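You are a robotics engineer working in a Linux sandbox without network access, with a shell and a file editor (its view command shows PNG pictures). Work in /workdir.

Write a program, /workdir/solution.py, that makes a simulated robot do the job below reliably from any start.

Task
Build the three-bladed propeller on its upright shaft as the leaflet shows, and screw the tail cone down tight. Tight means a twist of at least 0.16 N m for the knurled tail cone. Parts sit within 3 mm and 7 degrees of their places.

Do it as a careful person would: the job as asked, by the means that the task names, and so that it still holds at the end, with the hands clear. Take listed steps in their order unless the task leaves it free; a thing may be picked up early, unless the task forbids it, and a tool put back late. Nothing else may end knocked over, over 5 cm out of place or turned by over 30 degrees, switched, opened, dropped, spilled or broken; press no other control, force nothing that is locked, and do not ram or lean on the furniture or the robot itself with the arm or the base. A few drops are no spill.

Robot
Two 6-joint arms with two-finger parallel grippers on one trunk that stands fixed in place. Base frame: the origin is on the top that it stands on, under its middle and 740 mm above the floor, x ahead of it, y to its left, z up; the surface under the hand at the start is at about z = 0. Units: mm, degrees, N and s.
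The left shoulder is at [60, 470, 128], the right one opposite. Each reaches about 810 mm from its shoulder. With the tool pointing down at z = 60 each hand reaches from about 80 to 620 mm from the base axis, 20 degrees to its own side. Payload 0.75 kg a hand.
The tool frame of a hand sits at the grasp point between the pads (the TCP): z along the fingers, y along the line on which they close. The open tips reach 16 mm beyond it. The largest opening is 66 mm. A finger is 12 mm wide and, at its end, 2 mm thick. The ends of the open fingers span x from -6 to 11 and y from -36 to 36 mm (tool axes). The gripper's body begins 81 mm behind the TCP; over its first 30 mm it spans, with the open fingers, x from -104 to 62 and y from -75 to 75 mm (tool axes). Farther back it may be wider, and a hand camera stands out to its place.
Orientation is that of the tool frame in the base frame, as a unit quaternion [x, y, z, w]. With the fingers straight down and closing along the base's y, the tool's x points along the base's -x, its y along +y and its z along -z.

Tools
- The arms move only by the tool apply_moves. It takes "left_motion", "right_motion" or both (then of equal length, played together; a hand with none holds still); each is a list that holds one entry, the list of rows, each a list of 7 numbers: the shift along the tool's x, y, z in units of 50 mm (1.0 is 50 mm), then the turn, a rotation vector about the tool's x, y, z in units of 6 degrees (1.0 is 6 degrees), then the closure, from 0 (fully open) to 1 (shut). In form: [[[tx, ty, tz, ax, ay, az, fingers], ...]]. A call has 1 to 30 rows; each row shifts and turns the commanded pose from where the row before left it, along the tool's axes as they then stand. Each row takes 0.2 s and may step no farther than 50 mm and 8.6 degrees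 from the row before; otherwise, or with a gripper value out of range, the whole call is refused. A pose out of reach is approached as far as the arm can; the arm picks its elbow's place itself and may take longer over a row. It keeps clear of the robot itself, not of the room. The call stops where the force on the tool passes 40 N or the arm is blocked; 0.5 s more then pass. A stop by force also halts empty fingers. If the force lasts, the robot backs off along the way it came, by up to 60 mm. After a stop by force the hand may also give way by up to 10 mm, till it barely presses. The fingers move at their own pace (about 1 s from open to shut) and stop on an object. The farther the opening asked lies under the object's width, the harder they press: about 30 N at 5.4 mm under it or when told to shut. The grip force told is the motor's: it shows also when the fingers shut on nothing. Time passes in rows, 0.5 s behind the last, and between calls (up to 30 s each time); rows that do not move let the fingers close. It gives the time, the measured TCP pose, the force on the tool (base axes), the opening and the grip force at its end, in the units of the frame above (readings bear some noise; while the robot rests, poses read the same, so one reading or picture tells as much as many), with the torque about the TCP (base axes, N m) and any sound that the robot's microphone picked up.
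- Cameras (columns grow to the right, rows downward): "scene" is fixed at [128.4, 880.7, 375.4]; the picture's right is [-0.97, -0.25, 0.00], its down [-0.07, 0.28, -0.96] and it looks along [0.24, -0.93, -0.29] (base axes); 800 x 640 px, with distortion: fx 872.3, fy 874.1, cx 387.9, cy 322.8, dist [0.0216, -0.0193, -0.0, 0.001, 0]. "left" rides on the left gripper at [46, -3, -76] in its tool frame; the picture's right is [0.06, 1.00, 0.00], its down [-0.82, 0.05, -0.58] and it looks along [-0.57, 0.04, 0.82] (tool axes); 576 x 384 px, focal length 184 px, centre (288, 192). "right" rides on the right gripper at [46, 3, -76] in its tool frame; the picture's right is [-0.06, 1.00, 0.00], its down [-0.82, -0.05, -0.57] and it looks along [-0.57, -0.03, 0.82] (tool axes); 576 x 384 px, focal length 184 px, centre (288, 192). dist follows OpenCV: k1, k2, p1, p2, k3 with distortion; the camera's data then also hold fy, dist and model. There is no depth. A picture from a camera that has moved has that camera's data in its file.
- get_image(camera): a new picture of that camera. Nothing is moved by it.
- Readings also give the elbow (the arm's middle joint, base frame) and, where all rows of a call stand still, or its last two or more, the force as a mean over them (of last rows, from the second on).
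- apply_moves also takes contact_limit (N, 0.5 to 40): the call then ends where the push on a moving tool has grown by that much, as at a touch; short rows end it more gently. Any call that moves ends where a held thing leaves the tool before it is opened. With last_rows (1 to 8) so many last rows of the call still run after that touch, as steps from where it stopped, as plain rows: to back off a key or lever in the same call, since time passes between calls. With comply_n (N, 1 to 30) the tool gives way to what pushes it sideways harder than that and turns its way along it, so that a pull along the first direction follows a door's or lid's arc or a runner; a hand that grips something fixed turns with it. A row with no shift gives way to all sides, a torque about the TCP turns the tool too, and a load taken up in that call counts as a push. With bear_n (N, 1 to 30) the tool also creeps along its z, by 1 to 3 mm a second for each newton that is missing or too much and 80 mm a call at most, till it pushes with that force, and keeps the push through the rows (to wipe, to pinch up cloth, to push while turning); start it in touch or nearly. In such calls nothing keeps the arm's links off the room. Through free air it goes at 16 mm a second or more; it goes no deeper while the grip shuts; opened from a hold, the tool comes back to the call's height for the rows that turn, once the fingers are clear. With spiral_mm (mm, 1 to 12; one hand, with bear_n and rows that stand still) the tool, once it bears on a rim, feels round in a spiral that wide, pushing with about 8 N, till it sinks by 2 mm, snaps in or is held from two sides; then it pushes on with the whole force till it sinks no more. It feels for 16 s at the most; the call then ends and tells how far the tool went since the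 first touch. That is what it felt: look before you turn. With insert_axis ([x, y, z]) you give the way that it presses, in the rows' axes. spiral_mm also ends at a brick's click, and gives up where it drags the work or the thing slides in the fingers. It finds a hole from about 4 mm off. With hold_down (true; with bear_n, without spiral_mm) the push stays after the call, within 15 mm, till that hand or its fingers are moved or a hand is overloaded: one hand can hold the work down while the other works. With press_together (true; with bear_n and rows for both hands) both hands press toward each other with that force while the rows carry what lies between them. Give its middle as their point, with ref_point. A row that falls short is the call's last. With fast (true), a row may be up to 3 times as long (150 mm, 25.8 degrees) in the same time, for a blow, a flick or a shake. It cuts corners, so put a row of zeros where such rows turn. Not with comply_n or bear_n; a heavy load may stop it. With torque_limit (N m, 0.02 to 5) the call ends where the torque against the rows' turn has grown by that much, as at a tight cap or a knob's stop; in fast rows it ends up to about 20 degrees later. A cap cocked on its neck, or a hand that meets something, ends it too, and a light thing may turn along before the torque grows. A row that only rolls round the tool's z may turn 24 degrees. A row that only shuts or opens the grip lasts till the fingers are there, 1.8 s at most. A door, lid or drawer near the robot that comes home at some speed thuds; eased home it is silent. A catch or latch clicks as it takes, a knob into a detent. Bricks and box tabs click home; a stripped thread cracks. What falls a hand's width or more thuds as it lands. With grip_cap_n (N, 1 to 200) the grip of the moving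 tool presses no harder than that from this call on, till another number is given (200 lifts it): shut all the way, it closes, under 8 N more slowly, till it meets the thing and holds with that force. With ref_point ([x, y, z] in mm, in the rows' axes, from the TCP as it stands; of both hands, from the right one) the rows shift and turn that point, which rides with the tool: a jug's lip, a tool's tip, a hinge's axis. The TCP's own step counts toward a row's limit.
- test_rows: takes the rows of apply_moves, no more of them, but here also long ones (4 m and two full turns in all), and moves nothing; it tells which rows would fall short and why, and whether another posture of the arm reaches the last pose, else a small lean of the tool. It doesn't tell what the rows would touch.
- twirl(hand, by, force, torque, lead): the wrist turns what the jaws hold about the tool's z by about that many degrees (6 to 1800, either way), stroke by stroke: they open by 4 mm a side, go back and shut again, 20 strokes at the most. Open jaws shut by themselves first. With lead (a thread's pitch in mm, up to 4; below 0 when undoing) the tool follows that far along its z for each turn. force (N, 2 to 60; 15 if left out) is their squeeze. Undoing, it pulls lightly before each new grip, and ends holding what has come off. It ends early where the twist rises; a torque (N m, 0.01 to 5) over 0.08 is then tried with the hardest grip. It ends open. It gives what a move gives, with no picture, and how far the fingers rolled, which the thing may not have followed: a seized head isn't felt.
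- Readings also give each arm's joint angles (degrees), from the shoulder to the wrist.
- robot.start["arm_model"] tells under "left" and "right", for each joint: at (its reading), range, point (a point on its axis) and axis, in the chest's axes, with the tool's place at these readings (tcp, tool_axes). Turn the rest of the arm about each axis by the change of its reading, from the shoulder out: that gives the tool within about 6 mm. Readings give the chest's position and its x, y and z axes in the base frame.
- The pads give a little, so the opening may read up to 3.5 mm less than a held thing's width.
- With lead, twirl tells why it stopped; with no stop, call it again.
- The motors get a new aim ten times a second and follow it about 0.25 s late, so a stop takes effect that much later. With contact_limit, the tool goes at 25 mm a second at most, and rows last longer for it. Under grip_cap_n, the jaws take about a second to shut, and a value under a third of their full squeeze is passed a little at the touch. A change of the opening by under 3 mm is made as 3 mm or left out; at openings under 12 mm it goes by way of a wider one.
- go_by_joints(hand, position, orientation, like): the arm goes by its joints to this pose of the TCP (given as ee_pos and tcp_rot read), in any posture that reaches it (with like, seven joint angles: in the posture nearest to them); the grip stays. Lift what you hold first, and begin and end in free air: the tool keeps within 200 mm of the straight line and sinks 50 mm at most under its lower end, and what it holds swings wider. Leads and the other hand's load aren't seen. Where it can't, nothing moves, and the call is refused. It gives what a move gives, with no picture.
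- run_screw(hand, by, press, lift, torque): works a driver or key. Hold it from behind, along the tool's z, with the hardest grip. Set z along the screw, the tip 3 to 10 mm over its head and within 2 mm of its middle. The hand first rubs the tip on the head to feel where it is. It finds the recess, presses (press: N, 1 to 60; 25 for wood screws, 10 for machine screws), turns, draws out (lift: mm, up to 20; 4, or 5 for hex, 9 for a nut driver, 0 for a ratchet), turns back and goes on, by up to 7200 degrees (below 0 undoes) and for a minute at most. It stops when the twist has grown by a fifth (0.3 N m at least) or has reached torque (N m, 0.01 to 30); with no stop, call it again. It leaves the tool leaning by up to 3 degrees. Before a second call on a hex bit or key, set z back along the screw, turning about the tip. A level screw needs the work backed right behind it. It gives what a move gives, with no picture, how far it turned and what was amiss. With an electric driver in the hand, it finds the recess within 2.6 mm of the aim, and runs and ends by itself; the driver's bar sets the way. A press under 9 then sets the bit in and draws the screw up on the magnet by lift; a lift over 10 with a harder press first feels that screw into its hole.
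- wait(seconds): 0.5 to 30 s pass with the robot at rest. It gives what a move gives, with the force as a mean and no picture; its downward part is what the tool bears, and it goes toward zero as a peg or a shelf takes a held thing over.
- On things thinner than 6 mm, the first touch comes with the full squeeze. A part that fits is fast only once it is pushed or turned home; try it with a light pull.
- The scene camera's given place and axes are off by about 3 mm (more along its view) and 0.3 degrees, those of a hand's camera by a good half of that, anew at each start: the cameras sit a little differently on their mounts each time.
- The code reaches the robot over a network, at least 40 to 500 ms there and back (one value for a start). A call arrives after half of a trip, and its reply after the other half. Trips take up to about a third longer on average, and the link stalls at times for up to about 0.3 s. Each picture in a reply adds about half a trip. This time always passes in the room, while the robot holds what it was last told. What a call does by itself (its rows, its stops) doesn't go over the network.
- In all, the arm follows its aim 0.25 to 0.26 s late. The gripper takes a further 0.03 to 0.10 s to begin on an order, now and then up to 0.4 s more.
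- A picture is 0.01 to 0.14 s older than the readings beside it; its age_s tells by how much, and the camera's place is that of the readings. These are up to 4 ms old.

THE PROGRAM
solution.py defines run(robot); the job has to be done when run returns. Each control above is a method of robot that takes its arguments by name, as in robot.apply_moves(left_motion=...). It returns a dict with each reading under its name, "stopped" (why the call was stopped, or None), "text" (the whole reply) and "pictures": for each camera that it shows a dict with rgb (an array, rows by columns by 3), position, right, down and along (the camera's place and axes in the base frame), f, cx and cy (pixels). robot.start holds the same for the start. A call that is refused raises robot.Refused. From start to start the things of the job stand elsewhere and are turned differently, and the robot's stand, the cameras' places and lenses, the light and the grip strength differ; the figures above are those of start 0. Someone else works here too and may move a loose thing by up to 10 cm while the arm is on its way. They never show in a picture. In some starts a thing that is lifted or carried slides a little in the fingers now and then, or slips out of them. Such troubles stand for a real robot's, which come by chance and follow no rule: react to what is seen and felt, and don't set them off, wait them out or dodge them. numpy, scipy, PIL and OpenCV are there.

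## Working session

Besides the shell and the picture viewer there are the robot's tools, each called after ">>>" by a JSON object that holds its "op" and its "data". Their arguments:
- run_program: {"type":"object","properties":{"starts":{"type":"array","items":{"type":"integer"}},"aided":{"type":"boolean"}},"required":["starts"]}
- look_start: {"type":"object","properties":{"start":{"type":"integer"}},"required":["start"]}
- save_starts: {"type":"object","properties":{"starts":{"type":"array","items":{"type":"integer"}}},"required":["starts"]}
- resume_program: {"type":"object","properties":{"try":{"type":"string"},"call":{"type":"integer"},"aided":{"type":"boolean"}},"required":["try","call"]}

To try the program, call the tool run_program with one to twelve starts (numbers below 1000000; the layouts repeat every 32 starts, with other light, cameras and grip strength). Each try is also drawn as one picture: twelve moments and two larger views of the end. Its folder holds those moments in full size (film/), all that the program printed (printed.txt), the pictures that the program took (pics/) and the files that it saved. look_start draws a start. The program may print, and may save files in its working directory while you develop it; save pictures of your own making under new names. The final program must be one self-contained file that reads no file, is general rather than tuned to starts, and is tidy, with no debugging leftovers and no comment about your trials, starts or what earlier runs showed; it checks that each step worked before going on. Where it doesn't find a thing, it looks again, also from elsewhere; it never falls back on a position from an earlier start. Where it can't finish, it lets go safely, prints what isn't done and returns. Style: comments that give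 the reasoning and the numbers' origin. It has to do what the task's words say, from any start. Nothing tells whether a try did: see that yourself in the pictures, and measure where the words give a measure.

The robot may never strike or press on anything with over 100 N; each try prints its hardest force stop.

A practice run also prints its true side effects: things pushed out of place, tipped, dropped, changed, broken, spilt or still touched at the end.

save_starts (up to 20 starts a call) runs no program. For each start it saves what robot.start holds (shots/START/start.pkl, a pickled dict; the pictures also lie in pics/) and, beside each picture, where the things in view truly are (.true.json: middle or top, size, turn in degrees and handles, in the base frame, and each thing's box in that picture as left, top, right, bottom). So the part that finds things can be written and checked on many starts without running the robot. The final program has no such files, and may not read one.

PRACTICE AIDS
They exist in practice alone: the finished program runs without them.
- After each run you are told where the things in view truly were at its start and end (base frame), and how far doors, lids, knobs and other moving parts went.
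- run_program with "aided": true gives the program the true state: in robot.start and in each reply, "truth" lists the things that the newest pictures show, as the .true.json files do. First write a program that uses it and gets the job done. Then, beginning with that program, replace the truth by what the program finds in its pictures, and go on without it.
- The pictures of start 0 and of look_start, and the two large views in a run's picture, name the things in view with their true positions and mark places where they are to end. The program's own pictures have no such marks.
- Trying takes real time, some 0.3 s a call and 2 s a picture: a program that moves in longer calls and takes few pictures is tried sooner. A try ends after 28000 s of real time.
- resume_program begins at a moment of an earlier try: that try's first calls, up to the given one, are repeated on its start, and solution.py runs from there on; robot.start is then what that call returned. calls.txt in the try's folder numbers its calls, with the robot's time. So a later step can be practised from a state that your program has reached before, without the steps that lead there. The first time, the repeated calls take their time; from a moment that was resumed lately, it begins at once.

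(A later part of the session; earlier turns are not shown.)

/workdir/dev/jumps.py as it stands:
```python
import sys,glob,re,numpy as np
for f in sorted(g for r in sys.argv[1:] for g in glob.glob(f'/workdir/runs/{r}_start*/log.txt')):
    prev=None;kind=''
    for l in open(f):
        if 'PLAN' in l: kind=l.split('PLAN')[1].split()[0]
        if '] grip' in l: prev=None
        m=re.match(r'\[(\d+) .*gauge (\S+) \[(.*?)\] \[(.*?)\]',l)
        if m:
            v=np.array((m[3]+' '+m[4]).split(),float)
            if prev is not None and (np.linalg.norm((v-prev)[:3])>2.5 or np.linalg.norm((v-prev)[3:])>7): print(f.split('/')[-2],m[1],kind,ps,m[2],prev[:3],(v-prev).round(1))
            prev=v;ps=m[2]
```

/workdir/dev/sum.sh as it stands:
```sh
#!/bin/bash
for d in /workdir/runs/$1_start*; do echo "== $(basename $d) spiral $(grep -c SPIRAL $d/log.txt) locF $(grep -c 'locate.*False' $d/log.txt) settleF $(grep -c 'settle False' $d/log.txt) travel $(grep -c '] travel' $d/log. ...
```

```bash
cd /workdir && cat src/f_work.py
```

```text
# ------------------------------------------------------------ taking and leaving parts

class Handler(Scout):
    """Picks parts up and sets them down."""

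    def pick(self, planner, arm):
        """Takes a loose part, in the way that is best after a closer look. Returns False
        if this arm turns out to have no way."""
        part, kind = planner.part, planner.part.kind
        self.make_way(arm)
        plan = planner.allowed_pick(arm)
        if plan is not None:
            arm.grip(WIDEST)
            views = self.look_around(arm, plan.goal @ shift(z=-BACK_OFF),
                                     3 if kind in ('toothed half', 'cone') else 1)
            self.sight(part, views)
            plan = planner.allowed_pick(arm)
        if plan is None:
            return False
        part.mishaps.append((arm, plan.goal))  # till the part is seen to come along
        self.close_in(plan, views)
        self.take_hold(arm, part)
        arm.line(shift(z=30) @ arm.pose, 6)
        self.gauge(arm)
        part.anchor = part.in_hand
        part.mishaps.clear()
        return True

    def close_in(self, plan, views):
        """Brings the open fingers round the part, watching it on the way."""
        arm, part, kind = plan.arm, plan.part, plan.part.kind
        spare = opening(self.bench, kind, plan.goal, self.bench.obstacles([part]))[1]
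        arm.grip(GRIPS[kind].half + spare)
        self.go(arm, plan.goal @ shift(z=-24))

        def miss():
            return abs(carry(invert(plan.goal) @ arm.pose, (0, 0, TIP)) - (0, 0, TIP))

        for close in (False, True, True):
            views.insert(0, self.look(arm))
            part.pose, _ = refine(views, kind, part.pose, spread(1, 1, .5, 1, 1, 2),
                                  (2, 1.3, 1, .7))
            pose, share = refine(views[:1], kind, part.pose, spread(.5, .5, .5, 1, 1, 1),
                                 (1.5, 1, .7))
            if merit(views[:1], kind, pose, share, self.bench.let_down) < CONVINCING[kind] - .1:
                raise Trouble(f'the {kind} has moved')
            if (miss() < (1.3, 2, 1.3)).all():
                break
            if not close and spare < SPARE:
                arm.settle(plan.goal @ shift(z=-14), across=1, height=3)
            if not close:
                arm.line(plan.goal @ shift(z=-1.5), 5)
            arm.settle(plan.goal, across=1, height=1, rounds=5)
        if (miss() > (4, spare + 1, 5.5)).any():
            raise Trouble(f'the fingers do not get round the {kind}')

    @staticmethod
    def take_hold(arm, part):
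        """Shuts the fingers, which centres the part between them."""
        ways, held = GRIPS[part.kind], invert(arm.pose) @ part.pose
        arm.grip(0)
        if abs(arm.half - ways.half) > 2.5:
            raise Trouble(f'the fingers missed the {part.kind}')
        if part.kind == 'vane':  # the pads also square the root up
            face = held[:3, abs(held[1, :3]).argmax()]
            held = nudge(held, np.r_[0, 0, 0, np.cross(face, (0, np.sign(face[1]), 0)) / DEG])
        part.in_hand = part.anchor = shift(y=-carry(held, ways.point)[1]) @ held
        arm.load = part

    @staticmethod
    def let_go(arm, spare=SPARE):
        part = arm.load
        arm.ease()
        part.pose = arm.pose @ part.in_hand
        part.in_hand = arm.load = None
        arm.grip(GRIPS[part.kind].half + spare)

    def rise(self, arm):
        """Goes up till the hand and its load are over all that stands near."""
        low = carry(arm.pose, [(0, 0, TIP)])
        if arm.load is not None:
            low = np.vstack([low, carry(arm.pose @ arm.load.in_hand, arm.load.shape.hull)])
        points = self.bench.obstacles()
        top = points[length((points - low[0])[:, :2]) < 70, 2].max(initial=BLOCK_TOP)
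        # The arm ends up to 10 mm short when it lifts.
        lift = min(top, 160) + 20 - low[:, 2].min()
        if lift > 5:
            arm.lift(lift)

    def set_down(self, arm, rest):
        """Lowers the held part till it touches, and leaves it there."""
        part = arm.load

        def goal():
            for _ in range(8):
                costs, places = rate_rest(self.bench, arm, part, rest, invert(part.in_hand)[None])
                pose = self.bench.let_down(part.kind, places[0]) @ invert(part.in_hand)
                if np.isfinite(costs[0]) and arm.allowed(pose):
                    return pose
            raise Trouble(f'no way to set the {part.kind} down')

        self.go(arm, shift(z=35) @ goal())
        self.gauge(arm)
        self.release_at(arm, goal())
        part.pose = shift(*gap(rest, part.pose)[:2]) @ rest

    def release_at(self, arm, goal):
        arm.line(shift(z=4) @ goal, 6)
        arm.line(shift(z=-2) @ goal, 2, free=False)
        self.let_go(arm)
        if abs(arm.pose[2, 1]) > .3:  # one finger is partly under the part
            arm.line(arm.pose @ shift(z=-20), 5)
        self.rise(arm)
        arm.grip(WIDEST)

    def put_aside(self, arm):
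        """Sets the held part down at a free spot, however askew it hangs in the fingers."""
        part = arm.load
        hands = np.array([turn(2, heading) @ turn(1, lean) @ DOWN
                          for heading in range(0, 360, 30) for lean in range(-60, 61, 20)])
        rests = np.array(resting_places(self.bench, part, hands @ part.in_hand))
        goals = rests @ invert(part.in_hand)
        # The fingertips may reach lower than the part does, which then drops that far.
        drops = np.maximum(3 - self.bench.headroom(goals, WIDEST), 0)
        goals[:, 2, 3] += drops
        costs = (self.rate_lookouts(arm, shift(z=35) @ goals) + drops / 3
                 + self.bench.strain(arm, arm.joints_at(goals))
                 + angle_between(rests[:, :3, 2], UP) / 15)
        self.go(arm, shift(z=35) @ goals[costs.argmin()])
        self.release_at(arm, goals[costs.argmin()])

    def withdraw(self, arm):
        """Frees a hand from a step that failed."""
        part = arm.load
        arm.ease()
        if part is not None and (part.fitted or arm.half < 1.5):
            part.in_hand = arm.load = None
        if arm.load is None:
            arm.grip(max(arm.half, WIDEST * (1 - arm.closure)) + SPARE * (arm.closure == 1))
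        self.rise(arm)
        if arm.load is not None:
            self.put_aside(arm)
```

```bash
cd /workdir && dev/sum.sh 029; python dev/jumps.py 029 2>&1 | tail -40; grep -n -i "start\(ing\)\? over\|stop\|TROUBLE" runs/029_start33/log.txt | head -40
```

```text
== 029_start32 spiral 0 locF 0 settleF 6 travel 1 setdown 2 wall 3385 cpu 93
[279 426s] TROUBLE the vane hangs askew in the fingers
[282 432s] PUT ASIDE
[527 822s] STOP stopped in row 8 (left hand): the held thing left the tool; the commanded pose is now the measured one []
[527 822s] TROUBLE stopped in row 8 (left hand): the held thing left the tool
[692 1098s] snug 0.345 roll -149.8
== 029_start33 spiral 0 locF 0 settleF 16 travel 0 setdown 0 wall 3043 cpu 171
[290 450s] STOP stopped in row 3 (right hand): the force on the tool passed its limit at 40 N (the readings are from after the sto
[290 450s] TROUBLE stopped in row 3 (right hand): the force on the tool passed its limit at 40 N (the readings are from after the 
[293 454s] PUT ASIDE
[346 546s] STOP stopped in row 9 (right hand): the held thing left the tool; the commanded pose is now the measured one []
[346 546s] TROUBLE stopped in row 9 (right hand): the held thing left the tool
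[518 784s] TROUBLE a vane has come off the stack
[603 914s] TROUBLE a vane has come off the stack
[691 1054s] TROUBLE a vane has come off the stack
[765 1175s] TROUBLE a vane has come off the stack
== 029_start34 spiral 0 locF 0 settleF 12 travel 0 setdown 2 wall 2574 cpu 84
[557 870s] snug 0.323 roll -144.3
== 029_start36 spiral 1 locF 0 settleF 6 travel 0 setdown 1 wall 3236 cpu 73
[344 643s] STOP stopped in row 3 (right hand): it sank and bears again, or is held from two sides; the commanded pose is now the m
[555 1076s] snug 0.335 roll -148.0
== 029_start39 spiral 0 locF 0 settleF 4 travel 0 setdown 1 wall 2549 cpu 80
[290 418s] TROUBLE the toothed half has moved
[532 846s] snug 0.339 roll -141.6
== 029_start44 spiral 0 locF 0 settleF 13 travel 0 setdown 3 wall 3175 cpu 140
[184 294s] STOP stopped in row 6 (right hand): the held thing left the tool; the commanded pose is now the measured one []
[184 294s] TROUBLE stopped in row 6 (right hand): the held thing left the tool
[335 533s] STOP stopped in row 9 (right hand): the held thing left the tool; the commanded pose is now the measured one []
[335 533s] TROUBLE stopped in row 9 (right hand): the held thing left the tool
[526 830s] STOP stopped in row 7 (right hand): the held thing left the tool; the commanded pose is now the measured one ['heard: t
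[526 830s] TROUBLE stopped in row 7 (right hand): the held thing left the tool
[711 1157s] snug 0.331 roll -147.1
== 029_start56 spiral 0 locF 0 settleF 9 travel 0 setdown 1 wall 2923 cpu 73
[569 950s] snug 0.326 roll -139.1
== 029_start58 spiral 0 locF 0 settleF 11 travel 0 setdown 2 wall 2846 cpu 93
[568 904s] snug 0.362 roll -149.9
== 029_start59 spiral 1 locF 2 settleF 15 travel 2 setdown 2 wall 3928 cpu 113
[274 450s] STOP stopped in row 3 (right hand): it sank and bears again, or is held from two sides; the commanded pose is now the m
[301 503s] STOP stopped in row 6 (left hand): the held thing left the tool; the commanded pose is now the measured one []
[301 503s] TROUBLE stopped in row 6 (left hand): the held thing left the tool
[620 1010s] STOP stopped in row 9 (left hand): the held thing left the tool; the commanded pose is now the measured one []
[620 1010s] TROUBLE stopped in row 9 (left hand): the held thing left the tool
[786 1308s] snug 0.333 roll -135.5
== 029_start61 spiral 0 locF 1 settleF 10 travel 0 setdown 2 wall 3402 cpu 105
[242 438s] STOP stopped in row 9 (right hand): the held thing left the tool; the commanded pose is now the measured one []
[242 438s] TROUBLE stopped in row 9 (right hand): the held thing left the tool
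[479 866s] STOP stopped in row 7 (right hand): the held thing left the tool; the commanded pose is now the measured one []
[479 866s] TROUBLE stopped in row 7 (right hand): the held thing left the tool
[534 957s] STOP stopped in row 8 (right hand): the held thing left the tool; the commanded pose is now the measured one []
[534 957s] TROUBLE stopped in row 8 (right hand): the held thing left the tool
[702 1295s] snug 0.335 roll -150.0
== 029_start62 spiral 0 locF 0 settleF 6 travel 2 setdown 3 wall 2969 cpu 99
[416 650s] STOP stopped in row 6 (left hand): the held thing left the tool; the commanded pose is now the measured one []
[416 650s] TROUBLE stopped in row 6 (left hand): the held thing left the tool
[499 779s] STOP stopped in row 8 (left hand): the held thing left the tool; the commanded pose is now the measured one []
[499 779s] TROUBLE stopped in row 8 (left hand): the held thing left the tool
[651 1039s] snug 0.330 roll -138.9
== 029_start63 spiral 0 locF 0 settleF 7 travel 0 setdown 1 wall 2675 cpu 75
[482 940s] snug 0.335 roll -150.3
029_start32 117 washer 0.79 0.85 [ 3.8 -0.  12.9] [ 1.2  0.  -1.5  1.  15.3  0. ]
029_start33 277 vane 0.70 0.70 [ 4.5  0.1 13.6] [-4.  -0.3  7.   0.1  5.5 -0.3]
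029_start36 151 dowelled 0.68 0.66 [ 0.8 -0.1 19. ] [-0.7 -0.1  2.6 -0.5  0.3  0.8]
029_start36 174 dowelled 0.70 0.65 [-1.2 -0.1 19.5] [-1.  -0.1 -2.6  0.2  0.5  0.2]
029_start56 117 washer 0.73 0.72 [ 3.2 -0.   9.7] [-1.   0.1  1.9  0.2 -9.3 -0.1]
029_start58 196 vane 0.46 0.54 [ 3.5  0.1 13.2] [ 0.3 -0.6  2.9 -0.6 -2.9 -0.8]
029_start59 45 bearing 0.59 0.66 [-15.1  -0.1   2.9] [ 0.  -0.4 -2.6 -0.4 -0.   0.9]
029_start59 264 vane 0.67 0.71 [ 2.  -0.5 14.6] [-1.4  0.5  2.5  0.3 -2.2 -0.7]
029_start59 433 vane 0.57 0.48 [ 2.8 -0.1 19.9] [ 2.4  0.  -4.6 -0.4  5.9  0. ]
029_start62 336 toothed 0.69 0.67 [ 3.4 -0.  20.4] [ 0.   0.   2.8 -0.2 -1.5  0.1]
029_start62 558 cone 0.41 0.61 [ 0.9  0.  18.5] [ 1.4 -0.   2.3  0.3  0.7  0. ]
192:[290 450s] STOP stopped in row 3 (right hand): the force on the tool passed its limit at 40 N (the readings are from after the stop); the commanded pose is now the measured one []
193:[290 450s] TROUBLE stopped in row 3 (right hand): the force on the tool passed its limit at 40 N (the readings are from after the stop)
213:[346 546s] STOP stopped in row 9 (right hand): the held thing left the tool; the commanded pose is now the measured one []
214:[346 546s] TROUBLE stopped in row 9 (right hand): the held thing left the tool
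320:[518 784s] TROUBLE a vane has come off the stack
371:[603 914s] TROUBLE a vane has come off the stack
418:[691 1054s] TROUBLE a vane has come off the stack
470:[765 1175s] TROUBLE a vane has come off the stack
```

```bash
cd /workdir && cat src/c_arm.py
```

```text
# ---------------------------------------------------------------------------- the arms

# Link lengths and limits follow robot.start['arm_model']. The six joints are waist,
# shoulder, elbow, forearm roll, wrist pitch and wrist roll.
SHOULDERS = {'left': (60, 470, 128), 'right': (60, -470, 128)}
UPPER_ARM, FOREARM, HAND = (59.54, 0, 300.03), 300, 199.75
JOINT_AXES = (2, 1, 1, 2, 1, 2)
LEVERS = ((0, 0, 0), UPPER_ARM, (0, 0, FOREARM), (0, 0, 0), (0, 0, 0), (0, 0, HAND))
DOWN = turn(1, 180)  # fingers down, closing along y
# Friction keeps a moving joint this far behind its aim. The shoulder, which bears the
# most, lags three times as much when it lifts (negative way) as when it lowers.
LAG_FORWARD = np.array([.1, .4, .3, .25, .2, .15])
LAG_BACKWARD = np.array([.1, 1.4, .3, .25, .2, .15])
WIDEST = 33  # half the largest opening
TIP, TIP_MIDDLE = 16, 3.5  # the fingertips' z, and the x of their middle


def links(side, joints):
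    """The frame of each joint and, last, of the tool."""
    frames, T = [], shift(*SHOULDERS[side])
    for axis, angle, lever in zip(JOINT_AXES, np.moveaxis(joints, -1, 0), LEVERS):
        frames.append(T @ turn(axis, angle))
        T = frames[-1] @ shift(*lever)
    return np.array([*frames, T])


def tool_pose(side, joints):
    return links(side, joints)[-1]


def joints_for(side, T):
    """Elbow-up joint angles for a tool pose; the elbow is straight if it is out of reach."""
    x, y, z = np.moveaxis(T[..., :3, 3] - HAND * T[..., :3, 2] - SHOULDERS[side], -1, 0)
    upper, kink = np.hypot(*UPPER_ARM[::2]), np.arctan2(*UPPER_ARM[::2])
    waist, radius = np.arctan2(y, x) / DEG, np.hypot(x, y)
    cosine = (radius ** 2 + z ** 2 - upper ** 2 - FOREARM ** 2) / (2 * upper * FOREARM)
    bend = np.arccos(np.clip(cosine, -1, 1))
    lean = np.arctan2(radius, z) - np.arctan2(FOREARM * np.sin(bend),
                                              upper + FOREARM * np.cos(bend))
    W = turn(1, -(lean + bend) / DEG) @ turn(2, -waist) @ T
    return np.stack([waist * DEG, lean - kink, bend + kink,
                     np.arctan2(W[..., 1, 2], W[..., 0, 2]),
                     np.arccos(np.clip(W[..., 2, 2], -1, 1)),
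                     np.arctan2(W[..., 2, 1], -W[..., 2, 0])], -1) / DEG


def joint_motions(side, joints, point=(0, 0, 0)):
    """The step of a tool point for a degree of each joint (columns), and the torque
    (N m) that the arm's weight puts on each joint, with guessed masses."""
    frames = links(side, joints)
    pivots = frames[:6, ..., :3, 3]
    axes = np.array([frames[i, ..., :3, axis] for i, axis in enumerate(JOINT_AXES)])
    levers = (frames[-1] @ (*point, 1))[..., :3] - pivots
    motions = np.concatenate([np.cross(axes, levers) * DEG, axes], -1)
    torques = np.zeros(pivots.shape[:-1])
    for newtons, centre, last in ((8, pivots[1:3].mean(0), 1), (9, pivots[2:4].mean(0), 2),
                                  (10, (frames[-1] @ (-15, 0, -120, 1))[..., :3], 5)):
        moments = np.cross(centre - pivots, (0, 0, -newtons / 1000))
        torques[:last + 1] += (moments * axes).sum(-1)[:last + 1]
    return np.moveaxis(motions, 0, -1), np.moveaxis(torques, 0, -1)


def finger_solids(half):
    """The tapering end and the broad base of the finger on the +y side."""
    return [np.vstack([box((-1.5, 8.45), (half, half + 1.6), (TIP,)),
                       box((-18, 18), (half + 4.6, half + 21.6), (-30,))]),
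            np.vstack([box((-20, 20), (half + 3.5, half + 23), (-30,)),
                       box((-29, 32), (half + 4, half + 27), (-48, -62))])]


def both(solids):
    return [solid * (1, side, 1) for solid in solids for side in (1, -1)]


# Rail, hand camera, the housing opposite it and the wrist, each 4 mm larger than life.
BODY = [box((-29, 29), (-79, 79), (-109, -77)), box((0, 68), (-22, 22), (-109, -68)),
        box((-126, 0), (-30, 30), (-154, -94)), box((-49, 49), (-49, 49), (-240, -109))]


class Drift:
    """Learns how far an arm's true pose lies from the one it reads.

    A Gaussian process over the joints: a shift of the base, an offset and a sag under
    weight in each joint, and a small smooth rest. The spreads are those met in pictures.
    """
    PARAMETERS = spread(6, 6, 1.5, 1, 1, 1, 2, 1, 2.5, .01, .15, .2, .5, .4, .3)
    REST = spread(.7, .7, .7, .2, .2, .2)
    PLAY = spread(.3, .3, .3, .1, .1, .1)
    SCALE = np.array([20, 20, 20, 25, 25, 70])

    def __init__(self, side):
        self.side = side
        self.joints, self.features = np.zeros((0, 6)), np.zeros((0, 15))
        self.errors, self.noise, self.inverse = np.zeros(0), np.zeros((0, 0)), np.zeros((0, 0))

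    def _features(self, joints):
        motions, torques = joint_motions(self.side, joints)
        base = np.broadcast_to(np.eye(6, 3), motions.shape[:-1] + (3,))
        return np.concatenate([base, motions, motions * torques[..., None, :]], -1)

    def _near(self, joints):
        return np.exp(-length((joints[..., None, :] - self.joints) / self.SCALE) ** 2 / 2)

    def _kernel(self, joints, features):
        return (features @ self.PARAMETERS @ self.features.T
                + np.kron(self._near(joints), self.REST))

    def error(self, joints):
        """The step from the read pose to the true one."""
        weights = self.inverse @ self.errors
        return (self._features(joints) @ (self.PARAMETERS @ self.features.T @ weights)
                + self._near(joints) @ weights.reshape(-1, 6) @ self.REST)

    def doubt(self, joints):
        """The covariance of that step."""
        features = self._features(joints)
        kernel = self._kernel(joints[None], features)
        return (features @ self.PARAMETERS @ features.T + self.REST + self.PLAY
                - kernel @ self.inverse @ kernel.T)

    def learn(self, joints, error, covariance):
        self.joints = np.vstack([self.joints, joints])
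        self.features = np.vstack([self.features, self._features(joints)])
        self.errors = np.r_[self.errors, error]
        self.noise = np.pad(self.noise, (0, 6))
        self.noise[-6:, -6:] = covariance + self.PLAY
        self.inverse = np.linalg.inv(self._kernel(self.joints, self.features) + self.noise)


class Arm:
    """One arm with its gripper and camera. Poses given to it are true ones."""

    def __init__(self, robot, side):
        self.robot, self.side = robot, side
        self.note(robot.start)
        self.aim = self.read  # rows count from the last commanded pose
        self.closure, self.load = 0., None
        self.given_mount = invert(self.read) @ camera_pose(robot.start['pictures'][side])
        self.mount, self.gain = self.given_mount, np.ones(3)
        self.drift = Drift(side)
        self.trim = np.zeros(6)
        self.play = np.zeros(6)  # what the last picture showed beyond the drift
        self.barred = np.zeros((0, 6))  # postures that the robot has refused

    def note(self, reply):
        self.read = frame(Rotation.from_quat(reply[self.side + '_tcp_rot']).as_matrix(),
                          reply[self.side + '_ee_pos'])
        self.half = reply[self.side + '_grip_width'] / 2
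        self.force = length(reply[self.side + '_wrist_force'])
        self.twist = -self.read[:3, 2] @ reply[self.side + '_torque']  # against tightening

    @property
    def joints(self):
        return joints_for(self.side, self.read)

    @property
    def pose(self):
        return nudge(self.read, self.drift.error(self.joints) + self.play)

    def joints_at(self, pose):
        """The joint readings at which the tool truly has this pose."""
        joints = joints_for(self.side, pose)
        for _ in range(2):
            joints = joints_for(self.side, nudge(pose, -self.drift.error(joints) - self.play))
        return joints

    def motion(self, rows):
        """Shifts and turns in tool axes, in the form and units that the robot takes."""
        return {self.side + '_motion': [
            [[float(v) for v in (*row[:3] / 50, *row[3:] / 6, self.closure)] for row in rows]]}

    def allowed(self, pose):
        """Asks whether the robot, which keeps clear of itself, would go 5 mm beyond this
        pose. If not, the posture is barred from then on."""
        joints = self.joints_at(pose @ shift(z=5))
        aims = [self.aim, *tool_pose(self.side, np.linspace(self.joints, joints, 13)[1:])]
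        rows = [gap(np.eye(4), invert(a) @ b) for a, b in zip(aims, aims[1:])]
        try:
            if 'short' not in self.robot.test_rows(**self.motion(rows))['text']:
                return True
        except self.robot.Refused:  # too long a way to be tested
            return True
        self.barred = np.vstack([self.barred, self.joints_at(pose)])
        return False

    def play_rows(self, rows, **limits):
        """Plays the rows; returns why the call stopped, if it did."""
        try:
            reply = self.robot.apply_moves(**self.motion(rows), **limits)
        except self.robot.Refused as refusal:
            self.aim = self.read
            raise Trouble(str(refusal)) from refusal
        self.note(reply)
        if reply['stopped']:
            self.aim = self.read
        return reply['stopped']

    def send(self, aims):
        """Plays the aims as rows of at most 50 mm and 8.6 degrees, 30 to a call."""
        rows = []
        for aim in aims:
            start, step = self.aim, gap(self.aim, aim)
            count = int(max(length(step[:3]) / 48, length(step[3:]) / 8.4)) + 1
            for i in range(1, count + 1):
                row = invert(self.aim) @ nudge(start, step * i / count)
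                self.aim = nudge(start, step * i / count)
                rows.append(gap(np.eye(4), row))
        for first in range(0, len(rows), 30):
            stopped = self.play_rows(rows[first:first + 30])
            if stopped:
                raise Trouble(stopped.split(';')[0])

    def drive(self, path, dwell=2, free=True):
        """Follows joint angles, aiming ahead by the lag; at rest it aims at the end,
        toward which the joints go on creeping. free says that nothing holds the hand back."""
        path = np.array(path)
        steps = np.diff(np.vstack([self.joints, path]), axis=0)
        if abs(steps).max() > 90:
            raise Trouble('the wrist is at the end of its range')
        way = np.clip(steps / .2, -1, 1)
        ahead = path + way * np.where(way > 0, LAG_FORWARD, LAG_BACKWARD)
        self.send(tool_pose(self.side, [*ahead, *[ahead[-1]] * dwell, path[-1]] + self.trim))
        short = gap(self.read, self.aim)
        free = free and self.force < 14  # about the most that friction shows
        if free and (length(short[:2]) > 8 or abs(short[2]) > 19 or length(short[3:]) > 3):
            # More than friction explains: the robot has cut the rows short to keep clear
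            # of itself, and counts the next ones from where it is.
            self.aim = tool_pose(self.side, self.joints + self.trim)
        elif free:  # the hand's weight pulls each joint a little off its aim
            self.trim = np.clip(self.trim + .5 * (path[-1] - self.joints), -1, 1)

    def line(self, goal, pace=8, free=True):
        """Goes straight to a pose, at pace mm a row."""
        start = self.pose
        step = gap(start, goal)
        count = int(max(length(step[:3]) / pace, length(step[3:]) / 5)) + 1
        shares = np.arange(1, count + 1)[:, None] / count
        self.drive(self.joints_at(nudge(np.array([start] * count), shares * step)), free=free)

    def settle(self, goal, point=(0, 0, TIP), across=.6, height=1.5, rounds=8):
        """Works a tool point onto its place. The big joints slip in steps of 2 mm or so,
        so the light wrist, which turns a third of a degree for a mm, takes up the rest."""
        tolerance = np.array([across, across, height, 1.5, 1.5, .8])
        if (abs(gap(self.pose, goal, point)) > (5, 5, 6, 2.5, 2.5, 10)).any():
            self.line(goal, 5)
        for _ in range(rounds):
            miss = gap(self.pose, goal, point) / tolerance
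            if max(length(miss[:2]), abs(miss[2]), length(miss[3:5]), abs(miss[5])) < 1:
                return True
            if self.force > 22:  # something is in the way
                break
            motions = joint_motions(self.side, self.joints, point)[0] / tolerance[:, None]
            effort = np.diag([2, 1.5, 1.5, .2, .2, .1])
            change = np.linalg.solve(motions.T @ motions + effort ** 2, motions.T @ miss)
            self.drive([self.joints + change], dwell=3)
        return False

    def sink(self, degrees):
        """Aims the shoulder alone this much lower. The shaft's top is about level with
        the shoulder, so that goes straight down, and no other joint slips meanwhile."""
        aim = joints_for(self.side, self.aim)
        self.send(tool_pose(self.side, aim + np.outer((.5, 1, 1), (0, degrees, 0, 0, 0, 0))))

    def lift(self, height):
        """Goes up by the shoulder alone, which works at any reach."""
        start = self.joints
        by = height / joint_motions(self.side, start)[0][2, 1]
        self.drive(start + np.outer(np.linspace(0, by, int(height / 6) + 2)[1:], np.eye(6)[1]))

    def wiggle(self):
        """Swings the fingertips round a small circle, twice. One degree is 3.5 mm, of
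        which friction swallows half."""
        phase = np.linspace(0, 4 * np.pi, 21)
        swing = np.outer(np.sin(phase), np.eye(6)[3]) + np.outer(np.cos(phase), np.eye(6)[4])
        swing *= np.minimum(1, 2.5 * np.sin(phase / 4))[:, None]
        self.send(tool_pose(self.side, joints_for(self.side, self.aim) + swing))

    def feel_for_hole(self):
        """Presses straight down and lets the robot's own spiral search for the bore."""
        self.play_rows(np.zeros((3, 6)), bear_n=5, spiral_mm=5,
                       insert_axis=(-self.pose[2, :3]).tolist())
        self.aim = self.read

    def roll(self, to, pace=23, **limits):
        """Turns the last joint alone toward this angle, at pace degrees a row, in one call.
        Returns whether it was stopped."""
        by = np.clip(to - joints_for(self.side, self.aim)[5], -30 * pace, 30 * pace)
        count = min(int(abs(by) / pace) + 1, 30)
        self.aim = self.aim @ turn(2, by)
        return bool(self.play_rows(np.tile((0, 0, 0, 0, 0, by / count), (count, 1)), **limits))

    def ease(self):
        """Takes the strain off, so that the hand doesn't spring away when it lets go."""
        self.send([tool_pose(self.side, self.joints + self.trim)])

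    def grip(self, half):
        """Sets half the opening; 0 shuts with the full squeeze."""
        closure = float(np.clip(1 - half / WIDEST, 0, 1))
        if closure != self.closure:
            self.closure = closure
            self.send([self.aim] * 3)

    def picture(self):
        """A new picture; it also tells where the joints have crept to meanwhile."""
        picture = self.robot.get_image(camera=self.side)['pictures'][self.side]
        self.read = camera_pose(picture) @ invert(self.given_mount)
        return picture

    def calibrate(self, pictures):
        """Finds the camera's true place, which is up to 2 mm off, from the open fingers,
        and a first colour balance from their nearly neutral black."""
        corners = np.concatenate([p['rgb'][335:380, columns].reshape(-1, 3) for p in pictures
                                  for columns in (slice(10, 60), slice(-60, -10))])
        black = np.median(corners, 0) + 1.
        self.gain = black[1] / black * np.exp([.02, 0, -.08])
        fingers = Shape(both(finger_solids(self.half)[:1]), step=1,
                        keep=lambda p: p[:, 2] > -24)
        targets = [Target(View(p, self.given_mount, self.gain), fingers, np.eye(4),
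                          ('black', 'not black')) for p in pictures]
        about = self.given_mount[:3, 3]
        step, _, _ = fit(targets, about, spread(2, 2, 2, .11, .11, .11),
                         (5, 4, 2.5, 1.5, 1, .7, .7))
        self.mount = invert(nudge(np.eye(4), step, about)) @ self.given_mount

    def view(self, picture):
        """The picture at the pose that the drift predicts, with the fingers masked."""
        read = camera_pose(picture) @ invert(self.given_mount)
        joints = joints_for(self.side, read)
        tool = nudge(read, self.drift.error(joints))
        view = View(picture, tool @ self.mount, self.gain)
        view.read, view.joints = read, joints
        view.cover(both(finger_solids(self.half)), tool)
        return view

    def locate(self, view, landmarks):
        """Corrects the view's pose by the landmarks in it, and learns from that."""
        covariance = self.drift.doubt(view.joints)
        tool = nudge(view.read, self.drift.error(view.joints))
        view.pose = tool @ self.mount
        doubt = np.sqrt(np.trace(covariance[:3, :3])) + 3 * np.sqrt(np.trace(covariance[3:, 3:]))
        blurs = [b for b in (12, 9, 6, 4) if b < doubt] + [2.5, 1.5, 1, .7]
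        step = np.zeros(6)
        if len(blurs) > 4:  # only the big two-coloured outlines are safe from far off
            step = fit(landmarks[:2], tool[:3, 3], covariance, blurs[:-2])[0]
        prior = covariance + spread(.4, .4, .4, .1, .1, .1)
        rough = nudge(np.eye(4), step, tool[:3, 3])
        moved = [Target(view, t.shape, rough @ t.pose, t.sides,
                        [(shape, rough @ pose) for shape, pose in t.blockers])
                 for t in landmarks]
        step, share, information = fit(moved, tool[:3, 3], prior, blurs[-4:])
        self.play = np.zeros(6)
        if share < .4:
            return False
        true = invert(nudge(rough, step, tool[:3, 3])) @ tool
        view.pose = true @ self.mount
        noise = np.linalg.inv(information + spread(*[1 / 30] * 3, *[1 / 10] * 3))
        self.drift.learn(view.joints, gap(view.read, true), noise)
        self.play = gap(view.read, true) - self.drift.error(view.joints)
        return True
```

```bash
cd /workdir && cat src/e_job.py; cat dev/exp.py; cat dev/harness.py
```

```text
# ------------------------------------------------------------------- moving and seeing

# Tool places (x, distance from the middle line, pitch) from which the camera covers the
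# table in three strips; it sees little more than 30 degrees fore and aft.
SURVEY = np.array([(420, 270, -10), (420, 80, -10), (330, 70, 0), (250, 60, 20),
                   (290, 220, 28), (360, 270, 5)])
# Added to those in turn while a part stays missing, to look behind things and farther out.
OTHER_SURVEYS = ((0, 0, 0), (20, 70, 8), (-40, 25, 5), (30, 160, 0))
SURVEY_HEIGHT = 200
PARKED = (444, 402, 230)
STOCK = {'bearing': 1, 'washer': 1, 'dowelled half': 1, 'vane': 3, 'toothed half': 1,
         'cone': 1}  # in the leaflet's order


class Scout:
    """Moves the hands about the table and keeps track of what lies on it."""

    def __init__(self, robot):
        self.bench = Bench()
        self.arms = [Arm(robot, side) for side in SHOULDERS]
        self.disproved = []  # kinds and places at which a close look found nothing
        self.stray_limit = 1000  # square mm; see Bench.stray_area

    def travel(self, arm, joints):
        """Goes to these joint angles by the lowest arc that keeps clear of everything."""
        points = self.bench.obstacles()
        start, load, best = arm.joints, arm.load, None
        if load is not None:
            bounds = box(*zip(load.shape.hull.min(0), load.shape.hull.max(0)))
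            load_planes = planes_of(carry(load.in_hand, bounds))
        for lift, fold in ((0, 0), (4, 0), (8, 0), (12, 3), (18, 6), (24, 12), (32, 20)):
            t = np.linspace(0, 1, 21)[:, None]
            arc = np.minimum(1, 5 * np.minimum(t, 1 - t)) * (0, -lift, fold, 0, 0, 0)
            path = start + t * (joints - start) + arc
            poses = nudge(tool_pose(arm.side, path), arm.drift.error(path))
            room = self.bench.room(poses, arm.half, points)
            if load is not None:
                corners = carry(poses @ load.in_hand, load.shape.hull)
                room = np.minimum.reduce([
                    room, (corners[..., 2] - self.bench.ground(corners)).min(1),
                    self.bench.before_leaflet(corners).min(1),
                    [(carry(invert(T), points) @ load_planes[:, :3].T
                      + load_planes[:, 3]).max(1).min() for T in poses]])
            # The arm sags and lags by over a centimetre on its way, less near the ends.
            away = np.minimum(*(length(poses[:, :3, 3] - poses[end, :3, 3]) for end in (0, -1)))
            spare = (room - np.minimum(20, min(room[0], room[-1], 10) - 1 + away / 4)).min()
            if best is None or spare > best[0]:
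                best = spare, path, poses
            if spare >= 0:
                break
        _, path, poses = best
        steps = np.array([gap(a, b) for a, b in zip(poses, poses[1:])])
        rows = np.r_[0, np.maximum(length(steps[:, :3]) / 30, length(steps[:, 3:]) / 7).cumsum()]
        at = np.linspace(0, rows[-1], int(rows[-1]) + 2)[1:]
        arm.play = np.zeros(6)
        arm.drive(np.array([np.interp(at, rows, q) for q in path.T]).T)

    def go(self, arm, pose):
        self.travel(arm, arm.joints_at(pose))

    def park(self, arm):
        x, y, z = PARKED
        place = shift(x, y * np.sign(SHOULDERS[arm.side][1]), z)
        if length(arm.read[:3, 3] - place[:3, 3]) > 30:
            self.travel(arm, joints_for(arm.side, place @ DOWN))

    def make_way(self, arm):
        """Only one hand is over the table at a time."""
        for other in self.arms:
            if other is not arm:
                self.park(other)

    def sweep(self, arm, take, offset):
        """Takes pictures of the arm's half of the table."""
        pictures = []
        self.make_way(arm)
        if arm.load is None:
            arm.grip(WIDEST)
        for x, y, pitch in SURVEY + offset:
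            place = shift(x, y * np.sign(SHOULDERS[arm.side][1]), SURVEY_HEIGHT)
            self.travel(arm, joints_for(arm.side, place @ DOWN @ turn(1, pitch)))
            pictures.append(take(arm))
        return pictures

    def first_survey(self):
        """Calibrates both cameras and finds the board, the leaflet and the parts."""
        for offset in OTHER_SURVEYS:
            pictures = {arm: self.sweep(arm, Arm.picture, offset) for arm in self.arms}
            for arm in self.arms:
                arm.calibrate(pictures[arm])
            if self.bench.find_board([arm.view(p) for arm in self.arms for p in pictures[arm]]):
                break
        else:
            raise Trouble('the blue block is not to be seen')
        self.bench.sill = self.bench.board[1, 3] - SILL
        views = []
        for arm in self.arms:
            self.balance(arm, pictures[arm])
            own = [arm.view(p) for p in pictures[arm]]
            # The views nearest the block go first, while the drift is still unknown.
            for view in sorted(own, key=lambda v: length(v.eye - self.bench.board[:3, 3])):
                arm.locate(view, self.bench.landmarks(view))
            views += own
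        self.bench.find_leaflet(views)
        for view in views:
            self.bench.cover_leaflet(view)
        self.take_stock(views)

    def balance(self, arm, pictures):
        """Sets the camera's colour balance by the board's wood."""
        grid = np.stack(np.mgrid[-80:130:6, -250:250:6, BOARD_TOP:BOARD_TOP + 1], -1)
        points = carry(self.bench.board, grid.reshape(-1, 3))
        wood = []
        for view in map(arm.view, pictures):
            pixels = sample(view.raw, view.project(points))[view.shows(points)]
            wood.append(pixels[pixels.max(1) < 250] + 1.)
        wood = np.concatenate(wood)
        arm.gain = np.exp((.17, 0, -.3) - np.median(np.log(wood / wood[:, 1:2]), 0))

    def survey(self, number):
        """Finds the loose parts anew, from other places for each number."""
        offset = OTHER_SURVEYS[number % len(OTHER_SURVEYS)]
        arms = sorted(self.arms, key=lambda arm: abs(arm.read[1, 3]))  # the nearer one first
        self.take_stock([view for arm in arms for view in self.sweep(arm, self.look, offset)])

    def spots(self, views, colour):
        """Places where several square centimetres have a part's colour, largest first."""
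        found = []
        for view in views:
            mask = np.uint8(view.colour(colour) > .5) & view.free
            if colour == 'brass':  # sheen would cut a blade in two
                mask = cv2.morphologyEx(mask, cv2.MORPH_CLOSE, np.ones((9, 9), np.uint8))
            mask = cv2.morphologyEx(mask, cv2.MORPH_OPEN, np.ones((4, 4), np.uint8))
            _, _, stats, centres = cv2.connectedComponentsWithStats(mask)
            for pixels, centre in zip(stats[1:, cv2.CC_STAT_AREA], centres[1:]):
                spot = view.on_level(centre, self.bench.ground(view.on_level(centre, 20)) + 12)
                area = pixels * (view.depth(spot) / view.focal) ** 2
                on_robot = length((ROBOT_POINTS - spot)[:, :2]).min() < 20 or spot[0] < 50
                if (100 < area < 6000 and length(spot - view.eye) < 420 and not on_robot
                        and self.bench.before_leaflet(spot) > 0):
                    found.append((area, spot))
        spots = []
        for _, spot in sorted(found, key=lambda f: -f[0]):
            if all(length(spot - other) > 25 for other in spots):
                spots.append(spot)
        return spots

    def take_stock(self, views):
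        """Tells the loose parts apart and shares the places out among them."""
        before, parts = self.bench.parts, self.bench.stack
        wanted = [k for k in STOCK if sum(p.kind == k for p in parts) < STOCK[k]]
        for view in views:
            view.cover(STEELWORK.solids, self.bench.board)
            for part in parts:
                view.cover(part.shape.solids, part.pose, 3)
        guesses = []
        for colour in dict.fromkeys(COLOURS[kind] for kind in wanted):
            for spot in self.spots(views, colour)[:10]:
                around = spot + box((-25, 0, 25), (-25, 0, 25), (0,))
                near = sorted((v for v in views if v.shows(around).sum() > 3),
                              key=lambda v: length(spot - v.eye) / v.shows(around).mean() ** 2)
                for kind in wanted:
                    if near and COLOURS[kind] == colour:
                        score, pose = recognise(near[:3], kind, spot, self.bench.let_down)
                        guess = Part(kind, pose, score)
                        guess.score -= .2 * sum(k == kind and length(at - guess.middle) < 25
                                                for k, at in self.disproved)
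                        guesses.append(guess)
        for guess in sorted(guesses, key=lambda g: -g.score):
            if (sum(p.kind == guess.kind for p in parts) < STOCK[guess.kind]
                    and guess.score > CONVINCING[guess.kind] - .2
                    and all(length(p.middle - guess.middle) > 26 for p in parts)):
                guess.mishaps = [mishap for p in before for mishap in p.mishaps
                                 if p.kind == guess.kind and length(p.middle - guess.middle) < 25]
                parts.append(guess)
        self.bench.parts = parts

    def look(self, arm):
        """A picture that also corrects the hand's pose."""
        view = arm.view(arm.picture())
        free, tool = view.free, view.pose @ invert(arm.mount)
        for part in self.bench.parts:
            if part.in_hand is None or part is arm.load:
                view.cover(part.shape.solids,
                           part.pose if part.in_hand is None else tool @ part.in_hand, 3)
        self.bench.cover_leaflet(view)
        if self.bench.stray_area(view) > self.stray_limit:
            self.seek_board(arm)
            raise Trouble('the board is not where it was')
        arm.locate(view, self.bench.landmarks(view))
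        view.free = free
        self.bench.cover_leaflet(view)
        return view

    def seek_board(self, arm):
        """Goes straight up, as the shaft may now be anywhere, and looks for the block."""
        before = self.bench.board
        if arm.pose[2, 3] < SURVEY_HEIGHT - 10:
            arm.line(shift(z=SURVEY_HEIGHT - arm.pose[2, 3]) @ arm.pose, 10)
        self.bench.follow_board([arm.view(p) for p in self.sweep(arm, Arm.picture, 0)])
        if length(gap(before, self.bench.board)) < 5:  # something else has those colours
            self.stray_limit *= 2

    def rate_lookouts(self, arm, poses):
        room = self.bench.room(poses, arm.half, self.bench.obstacles())
        return self.bench.strain(arm, arm.joints_at(poses)) + tightness(room - 12)

    def look_around(self, arm, pose, count=1):
        """Views from the pose and from count places beside it. Those tell depth, and the
        lower ones look in at 40 degrees, from where the hub's teeth show."""
        offsets = ((75, 0, 5), (0, 100, -5), (0, -100, -5), (0, 70, -40), (0, -70, -40))
        asides = np.array([pose @ shift(*offset) for offset in offsets])
        costs = self.rate_lookouts(arm, asides) + (0, 0, 0, 5, 5)
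        views = []
        for place in [asides[i] for i in costs.argsort()[:count] if costs[i] < np.inf] + [pose]:
            self.go(arm, place)
            views.insert(0, self.look(arm))
        return views

    def look_at(self, point, count):
        """Close views of a point, by the arm that gets there with the most ease."""
        ways = list(itertools.product(range(0, 360, 30), (0, 20, 40), (55, 90, 140)))
        poses = np.array([shift(*point) @ turn(2, heading) @ turn(1, -lean) @ DOWN
                          @ shift(z=-distance) for heading, lean, distance in ways])
        costs = np.array([self.rate_lookouts(arm, poses)
                          + length(arm.joints_at(poses) - arm.joints) / 80
                          + length(arm.pose[:3, 3] - point) / 100 for arm in self.arms])
        costs += [lean / 30 + distance / 25 for _, lean, distance in ways]
        if not np.isfinite(costs.min()):
            raise Trouble('a part lies where no hand gets near it')
        which, way = np.unravel_index(costs.argmin(), costs.shape)
        self.make_way(self.arms[which])
        self.arms[which].grip(WIDEST)
        return self.look_around(self.arms[which], poses[way], count)

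    def sight(self, part, views):
        """Measures anew how a loose part lies."""
        kind = part.kind

        def fitted(step):
            pose, share = refine(views, kind, shift(*step) @ part.pose, spread(2, 2, 2, 6, 6, 6))
            return merit(views, kind, pose, share, self.bench.let_down), pose

        # A cone that mirrors the table can escape the stencils.
        steps = (-8, 0, 8) if kind == 'cone' else (0,)
        score, pose = best_of([*map(fitted, box(steps, steps, (0,))),
                               recognise(views, kind, part.middle, self.bench.let_down)])
        if score < CONVINCING[kind]:
            self.disproved.append((kind, part.middle))
            raise Trouble(f'the {kind} is not where it was')
        if kind == 'cone' and angle_between(pose[:3, 2], UP) < 10:
            # From above it barely shows, so it helps to know that it stands flat.
            pose, _ = refine(views, kind, self.bench.let_down(kind, shift(*pose[:3, 3])),
                             spread(2, 2, .3, .3, .3, .1))
        part.pose, part.score = pose, score

    def gauge(self, arm):
        """Measures how the held part sits in the fingers, where it may slide and pivot."""
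        part, view = arm.load, self.look(arm)
        if arm.half < GRIPS[part.kind].half - 3:
            raise Trouble(f'the {part.kind} has slipped')
        least = .6 * min(part.score, CONVINCING[part.kind])
        pose, view.pose = view.pose, arm.mount
        blockers = [(STEELWORK, arm.mount @ invert(pose) @ self.bench.board)]
        part.in_hand, part.score, part.anchor = find_in_hand(
            view, part.kind, part.anchor, GRIPS[part.kind].point, arm.pose[2, :3], blockers)
        view.pose = pose
        if part.score < least and not part.fitted:  # no slide or pivot explains the picture
            raise Trouble(f'the {part.kind} hangs askew in the fingers')
        return view


from harness import *
class Enough(Exception): pass
N=[0]
def count(j,k,n):
    N[0]+=1
    if N[0]>5: raise Enough()
before(Builder,'recover',count)
def torque_test(j):
    part=j.bench.stack[-1];part=[p for p in j.bench.stack if p.kind=='cone'][0]
    arm,seat=j.retake(part);j.take_hold(arm,part);arm.roll(arm.joints[5]);q0=arm.joints[5]
    for i in range(14):
        arm.send([arm.aim@turn(2,1)]*4)
        log('TQ',i+1,f'lag {joints_for(arm.side,arm.aim)[5]-arm.joints[5]:.2f} moved {arm.joints[5]-q0:.2f} twist {arm.twist:.3f}',R.last['text'].split('time_s')[0],[l for l in R.last['text'].split('\n')[1:] if not l.startswith(('left','right','chest'))])
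    j.let_go(arm,5)
def main(j,R):
    try:
        j.build();print('BUILT')
    except Trouble as t: print('GIVEN UP',t,j.remaining())
    except Enough: print('ENOUGH')
    j.stand_clear()
import sys,os,json,pickle,time,traceback,glob
os.environ['OMP_NUM_THREADS']=os.environ['OPENBLAS_NUM_THREADS']='1'
from rec import *
import prog,dbg
from dbg import *
cv2.setNumThreads(1)
prog.Job=Job=Builder
R=None;J=None;PICS=[];LOG=None
def log(*a):
    R.t=R.last.get('time_s',R.__dict__.get('tt',0));R.tt=R.t
    print(f"[{R.base+R.n} {R.t:.0f}s]",*a,file=LOG)
def checkpoint(j,tag=''):
    r=j.arms[0].robot
    for a in j.arms:a.robot=None
    pickle.dump(j,open(f'ck_{R.base+R.n}.pkl','wb'))
    for a in j.arms:a.robot=r
    log('CHECKPOINT',R.base+R.n,tag)
def shot(view,label,items=None,centre=None,h=70,z=3):
    j=J;arm=view.arm;tool=view.pose@invert(arm.mount)
    if items is None:
        items=[(s,j.bench.board,(255,0,255)) for s in (BOARD,BLOCK,STEELWORK,STANDS)]+[(p.shape,p.pose if p.in_hand is None else tool@p.in_hand,(0,255,255)) for p in j.bench.parts if p.in_hand is None or p is arm.load]
    c=carry(tool,(3,0,24)) if centre is None else centre
    os.makedirs('v',exist_ok=True)
    cv2.imwrite(f'v/{view.n:04d}_{label}.jpg',lab(draw(view,items,z,(c,h)),f'{view.n} {label}')[...,::-1],[cv2.IMWRITE_JPEG_QUALITY,93])
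def wrap(cls,name,after):
    f=getattr(cls,name);static=isinstance(cls.__dict__[name],staticmethod)
    def g(*a,**k):
        r=f(*a,**k);after(r,*a,**k);return r
    setattr(cls,name,staticmethod(g) if static else g)
def before(cls,name,fn):
    f=getattr(cls,name);static=isinstance(cls.__dict__[name],staticmethod)
    def g(*a,**k): fn(*a,**k);return f(*a,**k)
    setattr(cls,name,staticmethod(g) if static else g)
def aview(v,arm,p): v.arm=arm;v.n=R.base+R.n
wrap(Arm,'view',aview)
wrap(Arm,'locate',lambda r,arm,v,l:(not r or abs(arm.play).max()>.9) and log('locate',arm.side,r,'play',arm.play))
wrap(Scout,'look',lambda v,j,arm:shot(v,'look'))
wrap(Scout,'sight',lambda r,j,p,vs:(log('sight',p.kind,f'{p.score:.2f}',desc(p.pose)),[shot(v,'sight',centre=p.middle,h=50,z=4) for v in vs]))
wrap(Scout,'gauge',lambda v,j,arm:(log('gauge',f'{arm.load.score:.2f}',arm.load.in_hand[:3,3].round(1),rotvec((arm.load.in_hand@invert(getattr(arm.load,'first',arm.load.in_hand)))[:3,:3]).round(1)),shot(v,'gauge'),arm.load.__dict__.setdefault('first',arm.load.in_hand)))
wrap(Scout,'take_stock',lambda r,j,vs:(log('stock board',j.bench.board[:2,3].round(),'leaflet',j.bench.leaflet),[log('   ',p.kind,f'{p.score:.2f}',desc(p.pose)) for p in j.bench.parts if not p.fitted]))
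wrap(Handler,'let_go',lambda r,*a:[p.__dict__.pop('first',0) for p in J.bench.parts])
LAST=[None]
def amiss(r,arm,seat):
    if LAST[0]!=R.n: log('miss',r.round(1))
    LAST[0]=R.n
wrap(Builder,'miss',amiss)
wrap(Builder,'find_on_stack',lambda r,j,vs,kind,seat:log('on_stack',kind,f'{r[0]:.2f}',gap(seat,r[1]).round(1)))
wrap(Builder,'follow_hub',lambda r,j,*a:r and log(f'hub {r:.1f} -> {j.heading:.1f}'))
wrap(Builder,'find_cone',lambda r,j,arm,p:log(f'cone {r:.2f} score {p.score:.2f}',(p.pose-j.bench.board)[:2,3],'hand',(arm.pose-p.pose)[:3,3]))
wrap(Builder,'check_stack',lambda r,j,vs,kind:(log('stack',[(p.kind[:4],bool(p.home)) for p in j.bench.stack if p.kind==kind]),[shot(v,'stack',centre=j.bench.board[:3,3]+(0,0,80),h=70) for v in vs]))
def pdesc(p):
    T=p.goal;return f"{p.part.kind} {p.arm.side} cost {p.cost:.1f} at {p.part.pose[:3,3].round()} lean {angle_between(T[:3,2],-UP):.0f} grip {angle_between(p.grip[:3,2],-UP):.0f}"
before(Handler,'set_down',lambda j,a,r:log('set_down',desc(r)))
before(Handler,'put_aside',lambda j,a:log('PUT ASIDE'))
wrap(Planner,'allowed_pick',lambda p,*a:log('=== PLAN',p and pdesc(p)))
wrap(Arm,'allowed',lambda r,arm,T:r or log('BARRED',arm.side,arm.barred[-1].round()))
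wrap(Bench,'stray_area',lambda r,b,v:r>150 and log('stray',r))
wrap(Builder,'snug',lambda r,arm:log(f'snug {r:.3f} roll {arm.joints[5]:.1f}'))
wrap(Bench,'follow_board',lambda r,b,v:log('BOARD',desc(b.board)))
wrap(Handler,'pick',lambda r,j,_,p:log('picked',r,r and f'lean {angle_between(p.pose[:3,2],-UP):.0f} grip {angle_between(_.part.in_hand[:3,2],-UP):.0f}'))
before(Builder,'advance',lambda j,k:checkpoint(j,k))
before(Builder,'recover',lambda j,k,n:(log('RECOVER',k,n),checkpoint(j,'recover')))
before(Builder,'retake',lambda j,p:log('RETAKE',p.kind))
before(Builder,'start_on',lambda j,a:log('start_on'))
before(Arm,'feel_for_hole',lambda a:log('SPIRAL'))
wrap(Arm,'play_rows',lambda r,arm,*a,**k:(r or R.last.get('sound') or 'heard' in R.last['text'] or 'microphone' in R.last['text']) and log('STOP',r,[l for l in R.last['text'].split('\n') if 'sound' in l or 'heard' in l or 'microphone' in l]))
wrap(Arm,'roll',lambda r,arm,to,*a,**k:k and log('roll',r,f'{arm.joints[5]:.1f} twist {arm.twist:.3f} F',R.last[arm.side+'_wrist_force']))
wrap(Arm,'settle',lambda r,arm,goal,point=(0,0,16),*a,**k:r or log('settle',r,gap(arm.pose,goal,point).round(1)))
wrap(Arm,'grip',lambda r,arm,half:half==0 and log('grip',arm.side,half,'->',arm.half,R.last[arm.side+'_grasp_force']))
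wrap(Scout,'travel',lambda r,j,arm,q,*a,**k:(abs(arm.joints-q).max()>2.5) and log('travel',arm.side,arm.joints-q))
def tinit(self,*a): Exception.__init__(self,*a);log('TROUBLE',*a)
Trouble.__init__=tinit
def run(robot):
    global R,J,LOG
    R=Rec(robot);R.base=0;LOG=open('log.txt','w',buffering=1);t=time.time()
    import exp
    try:
        if 'scene' not in robot.start.get('pictures',{}):
            run_,n=open('/workdir/dev/resume.txt').read().split();R.base=int(n)
            J=pickle.load(open(f'/workdir/runs/{run_}/ck_{n}.pkl','rb'))
            for a in J.arms:a.robot=R
            for a in J.arms:
                if a.side+'_ee_pos' in robot.start: assert length(a.read[:3,3]-robot.start[a.side+'_ee_pos'])<8,('DIVERGED',a.read[:3,3],robot.start[a.side+'_ee_pos'])
        else: J=Builder(R);getattr(exp,'RAW',0) or J.first_survey()
        exp.main(J,R)
    except Exception: traceback.print_exc(file=LOG);traceback.print_exc(limit=-2,file=sys.stdout)
    log('wall',time.time()-t,'robot',R.wall,'cpu',time.process_time())
```

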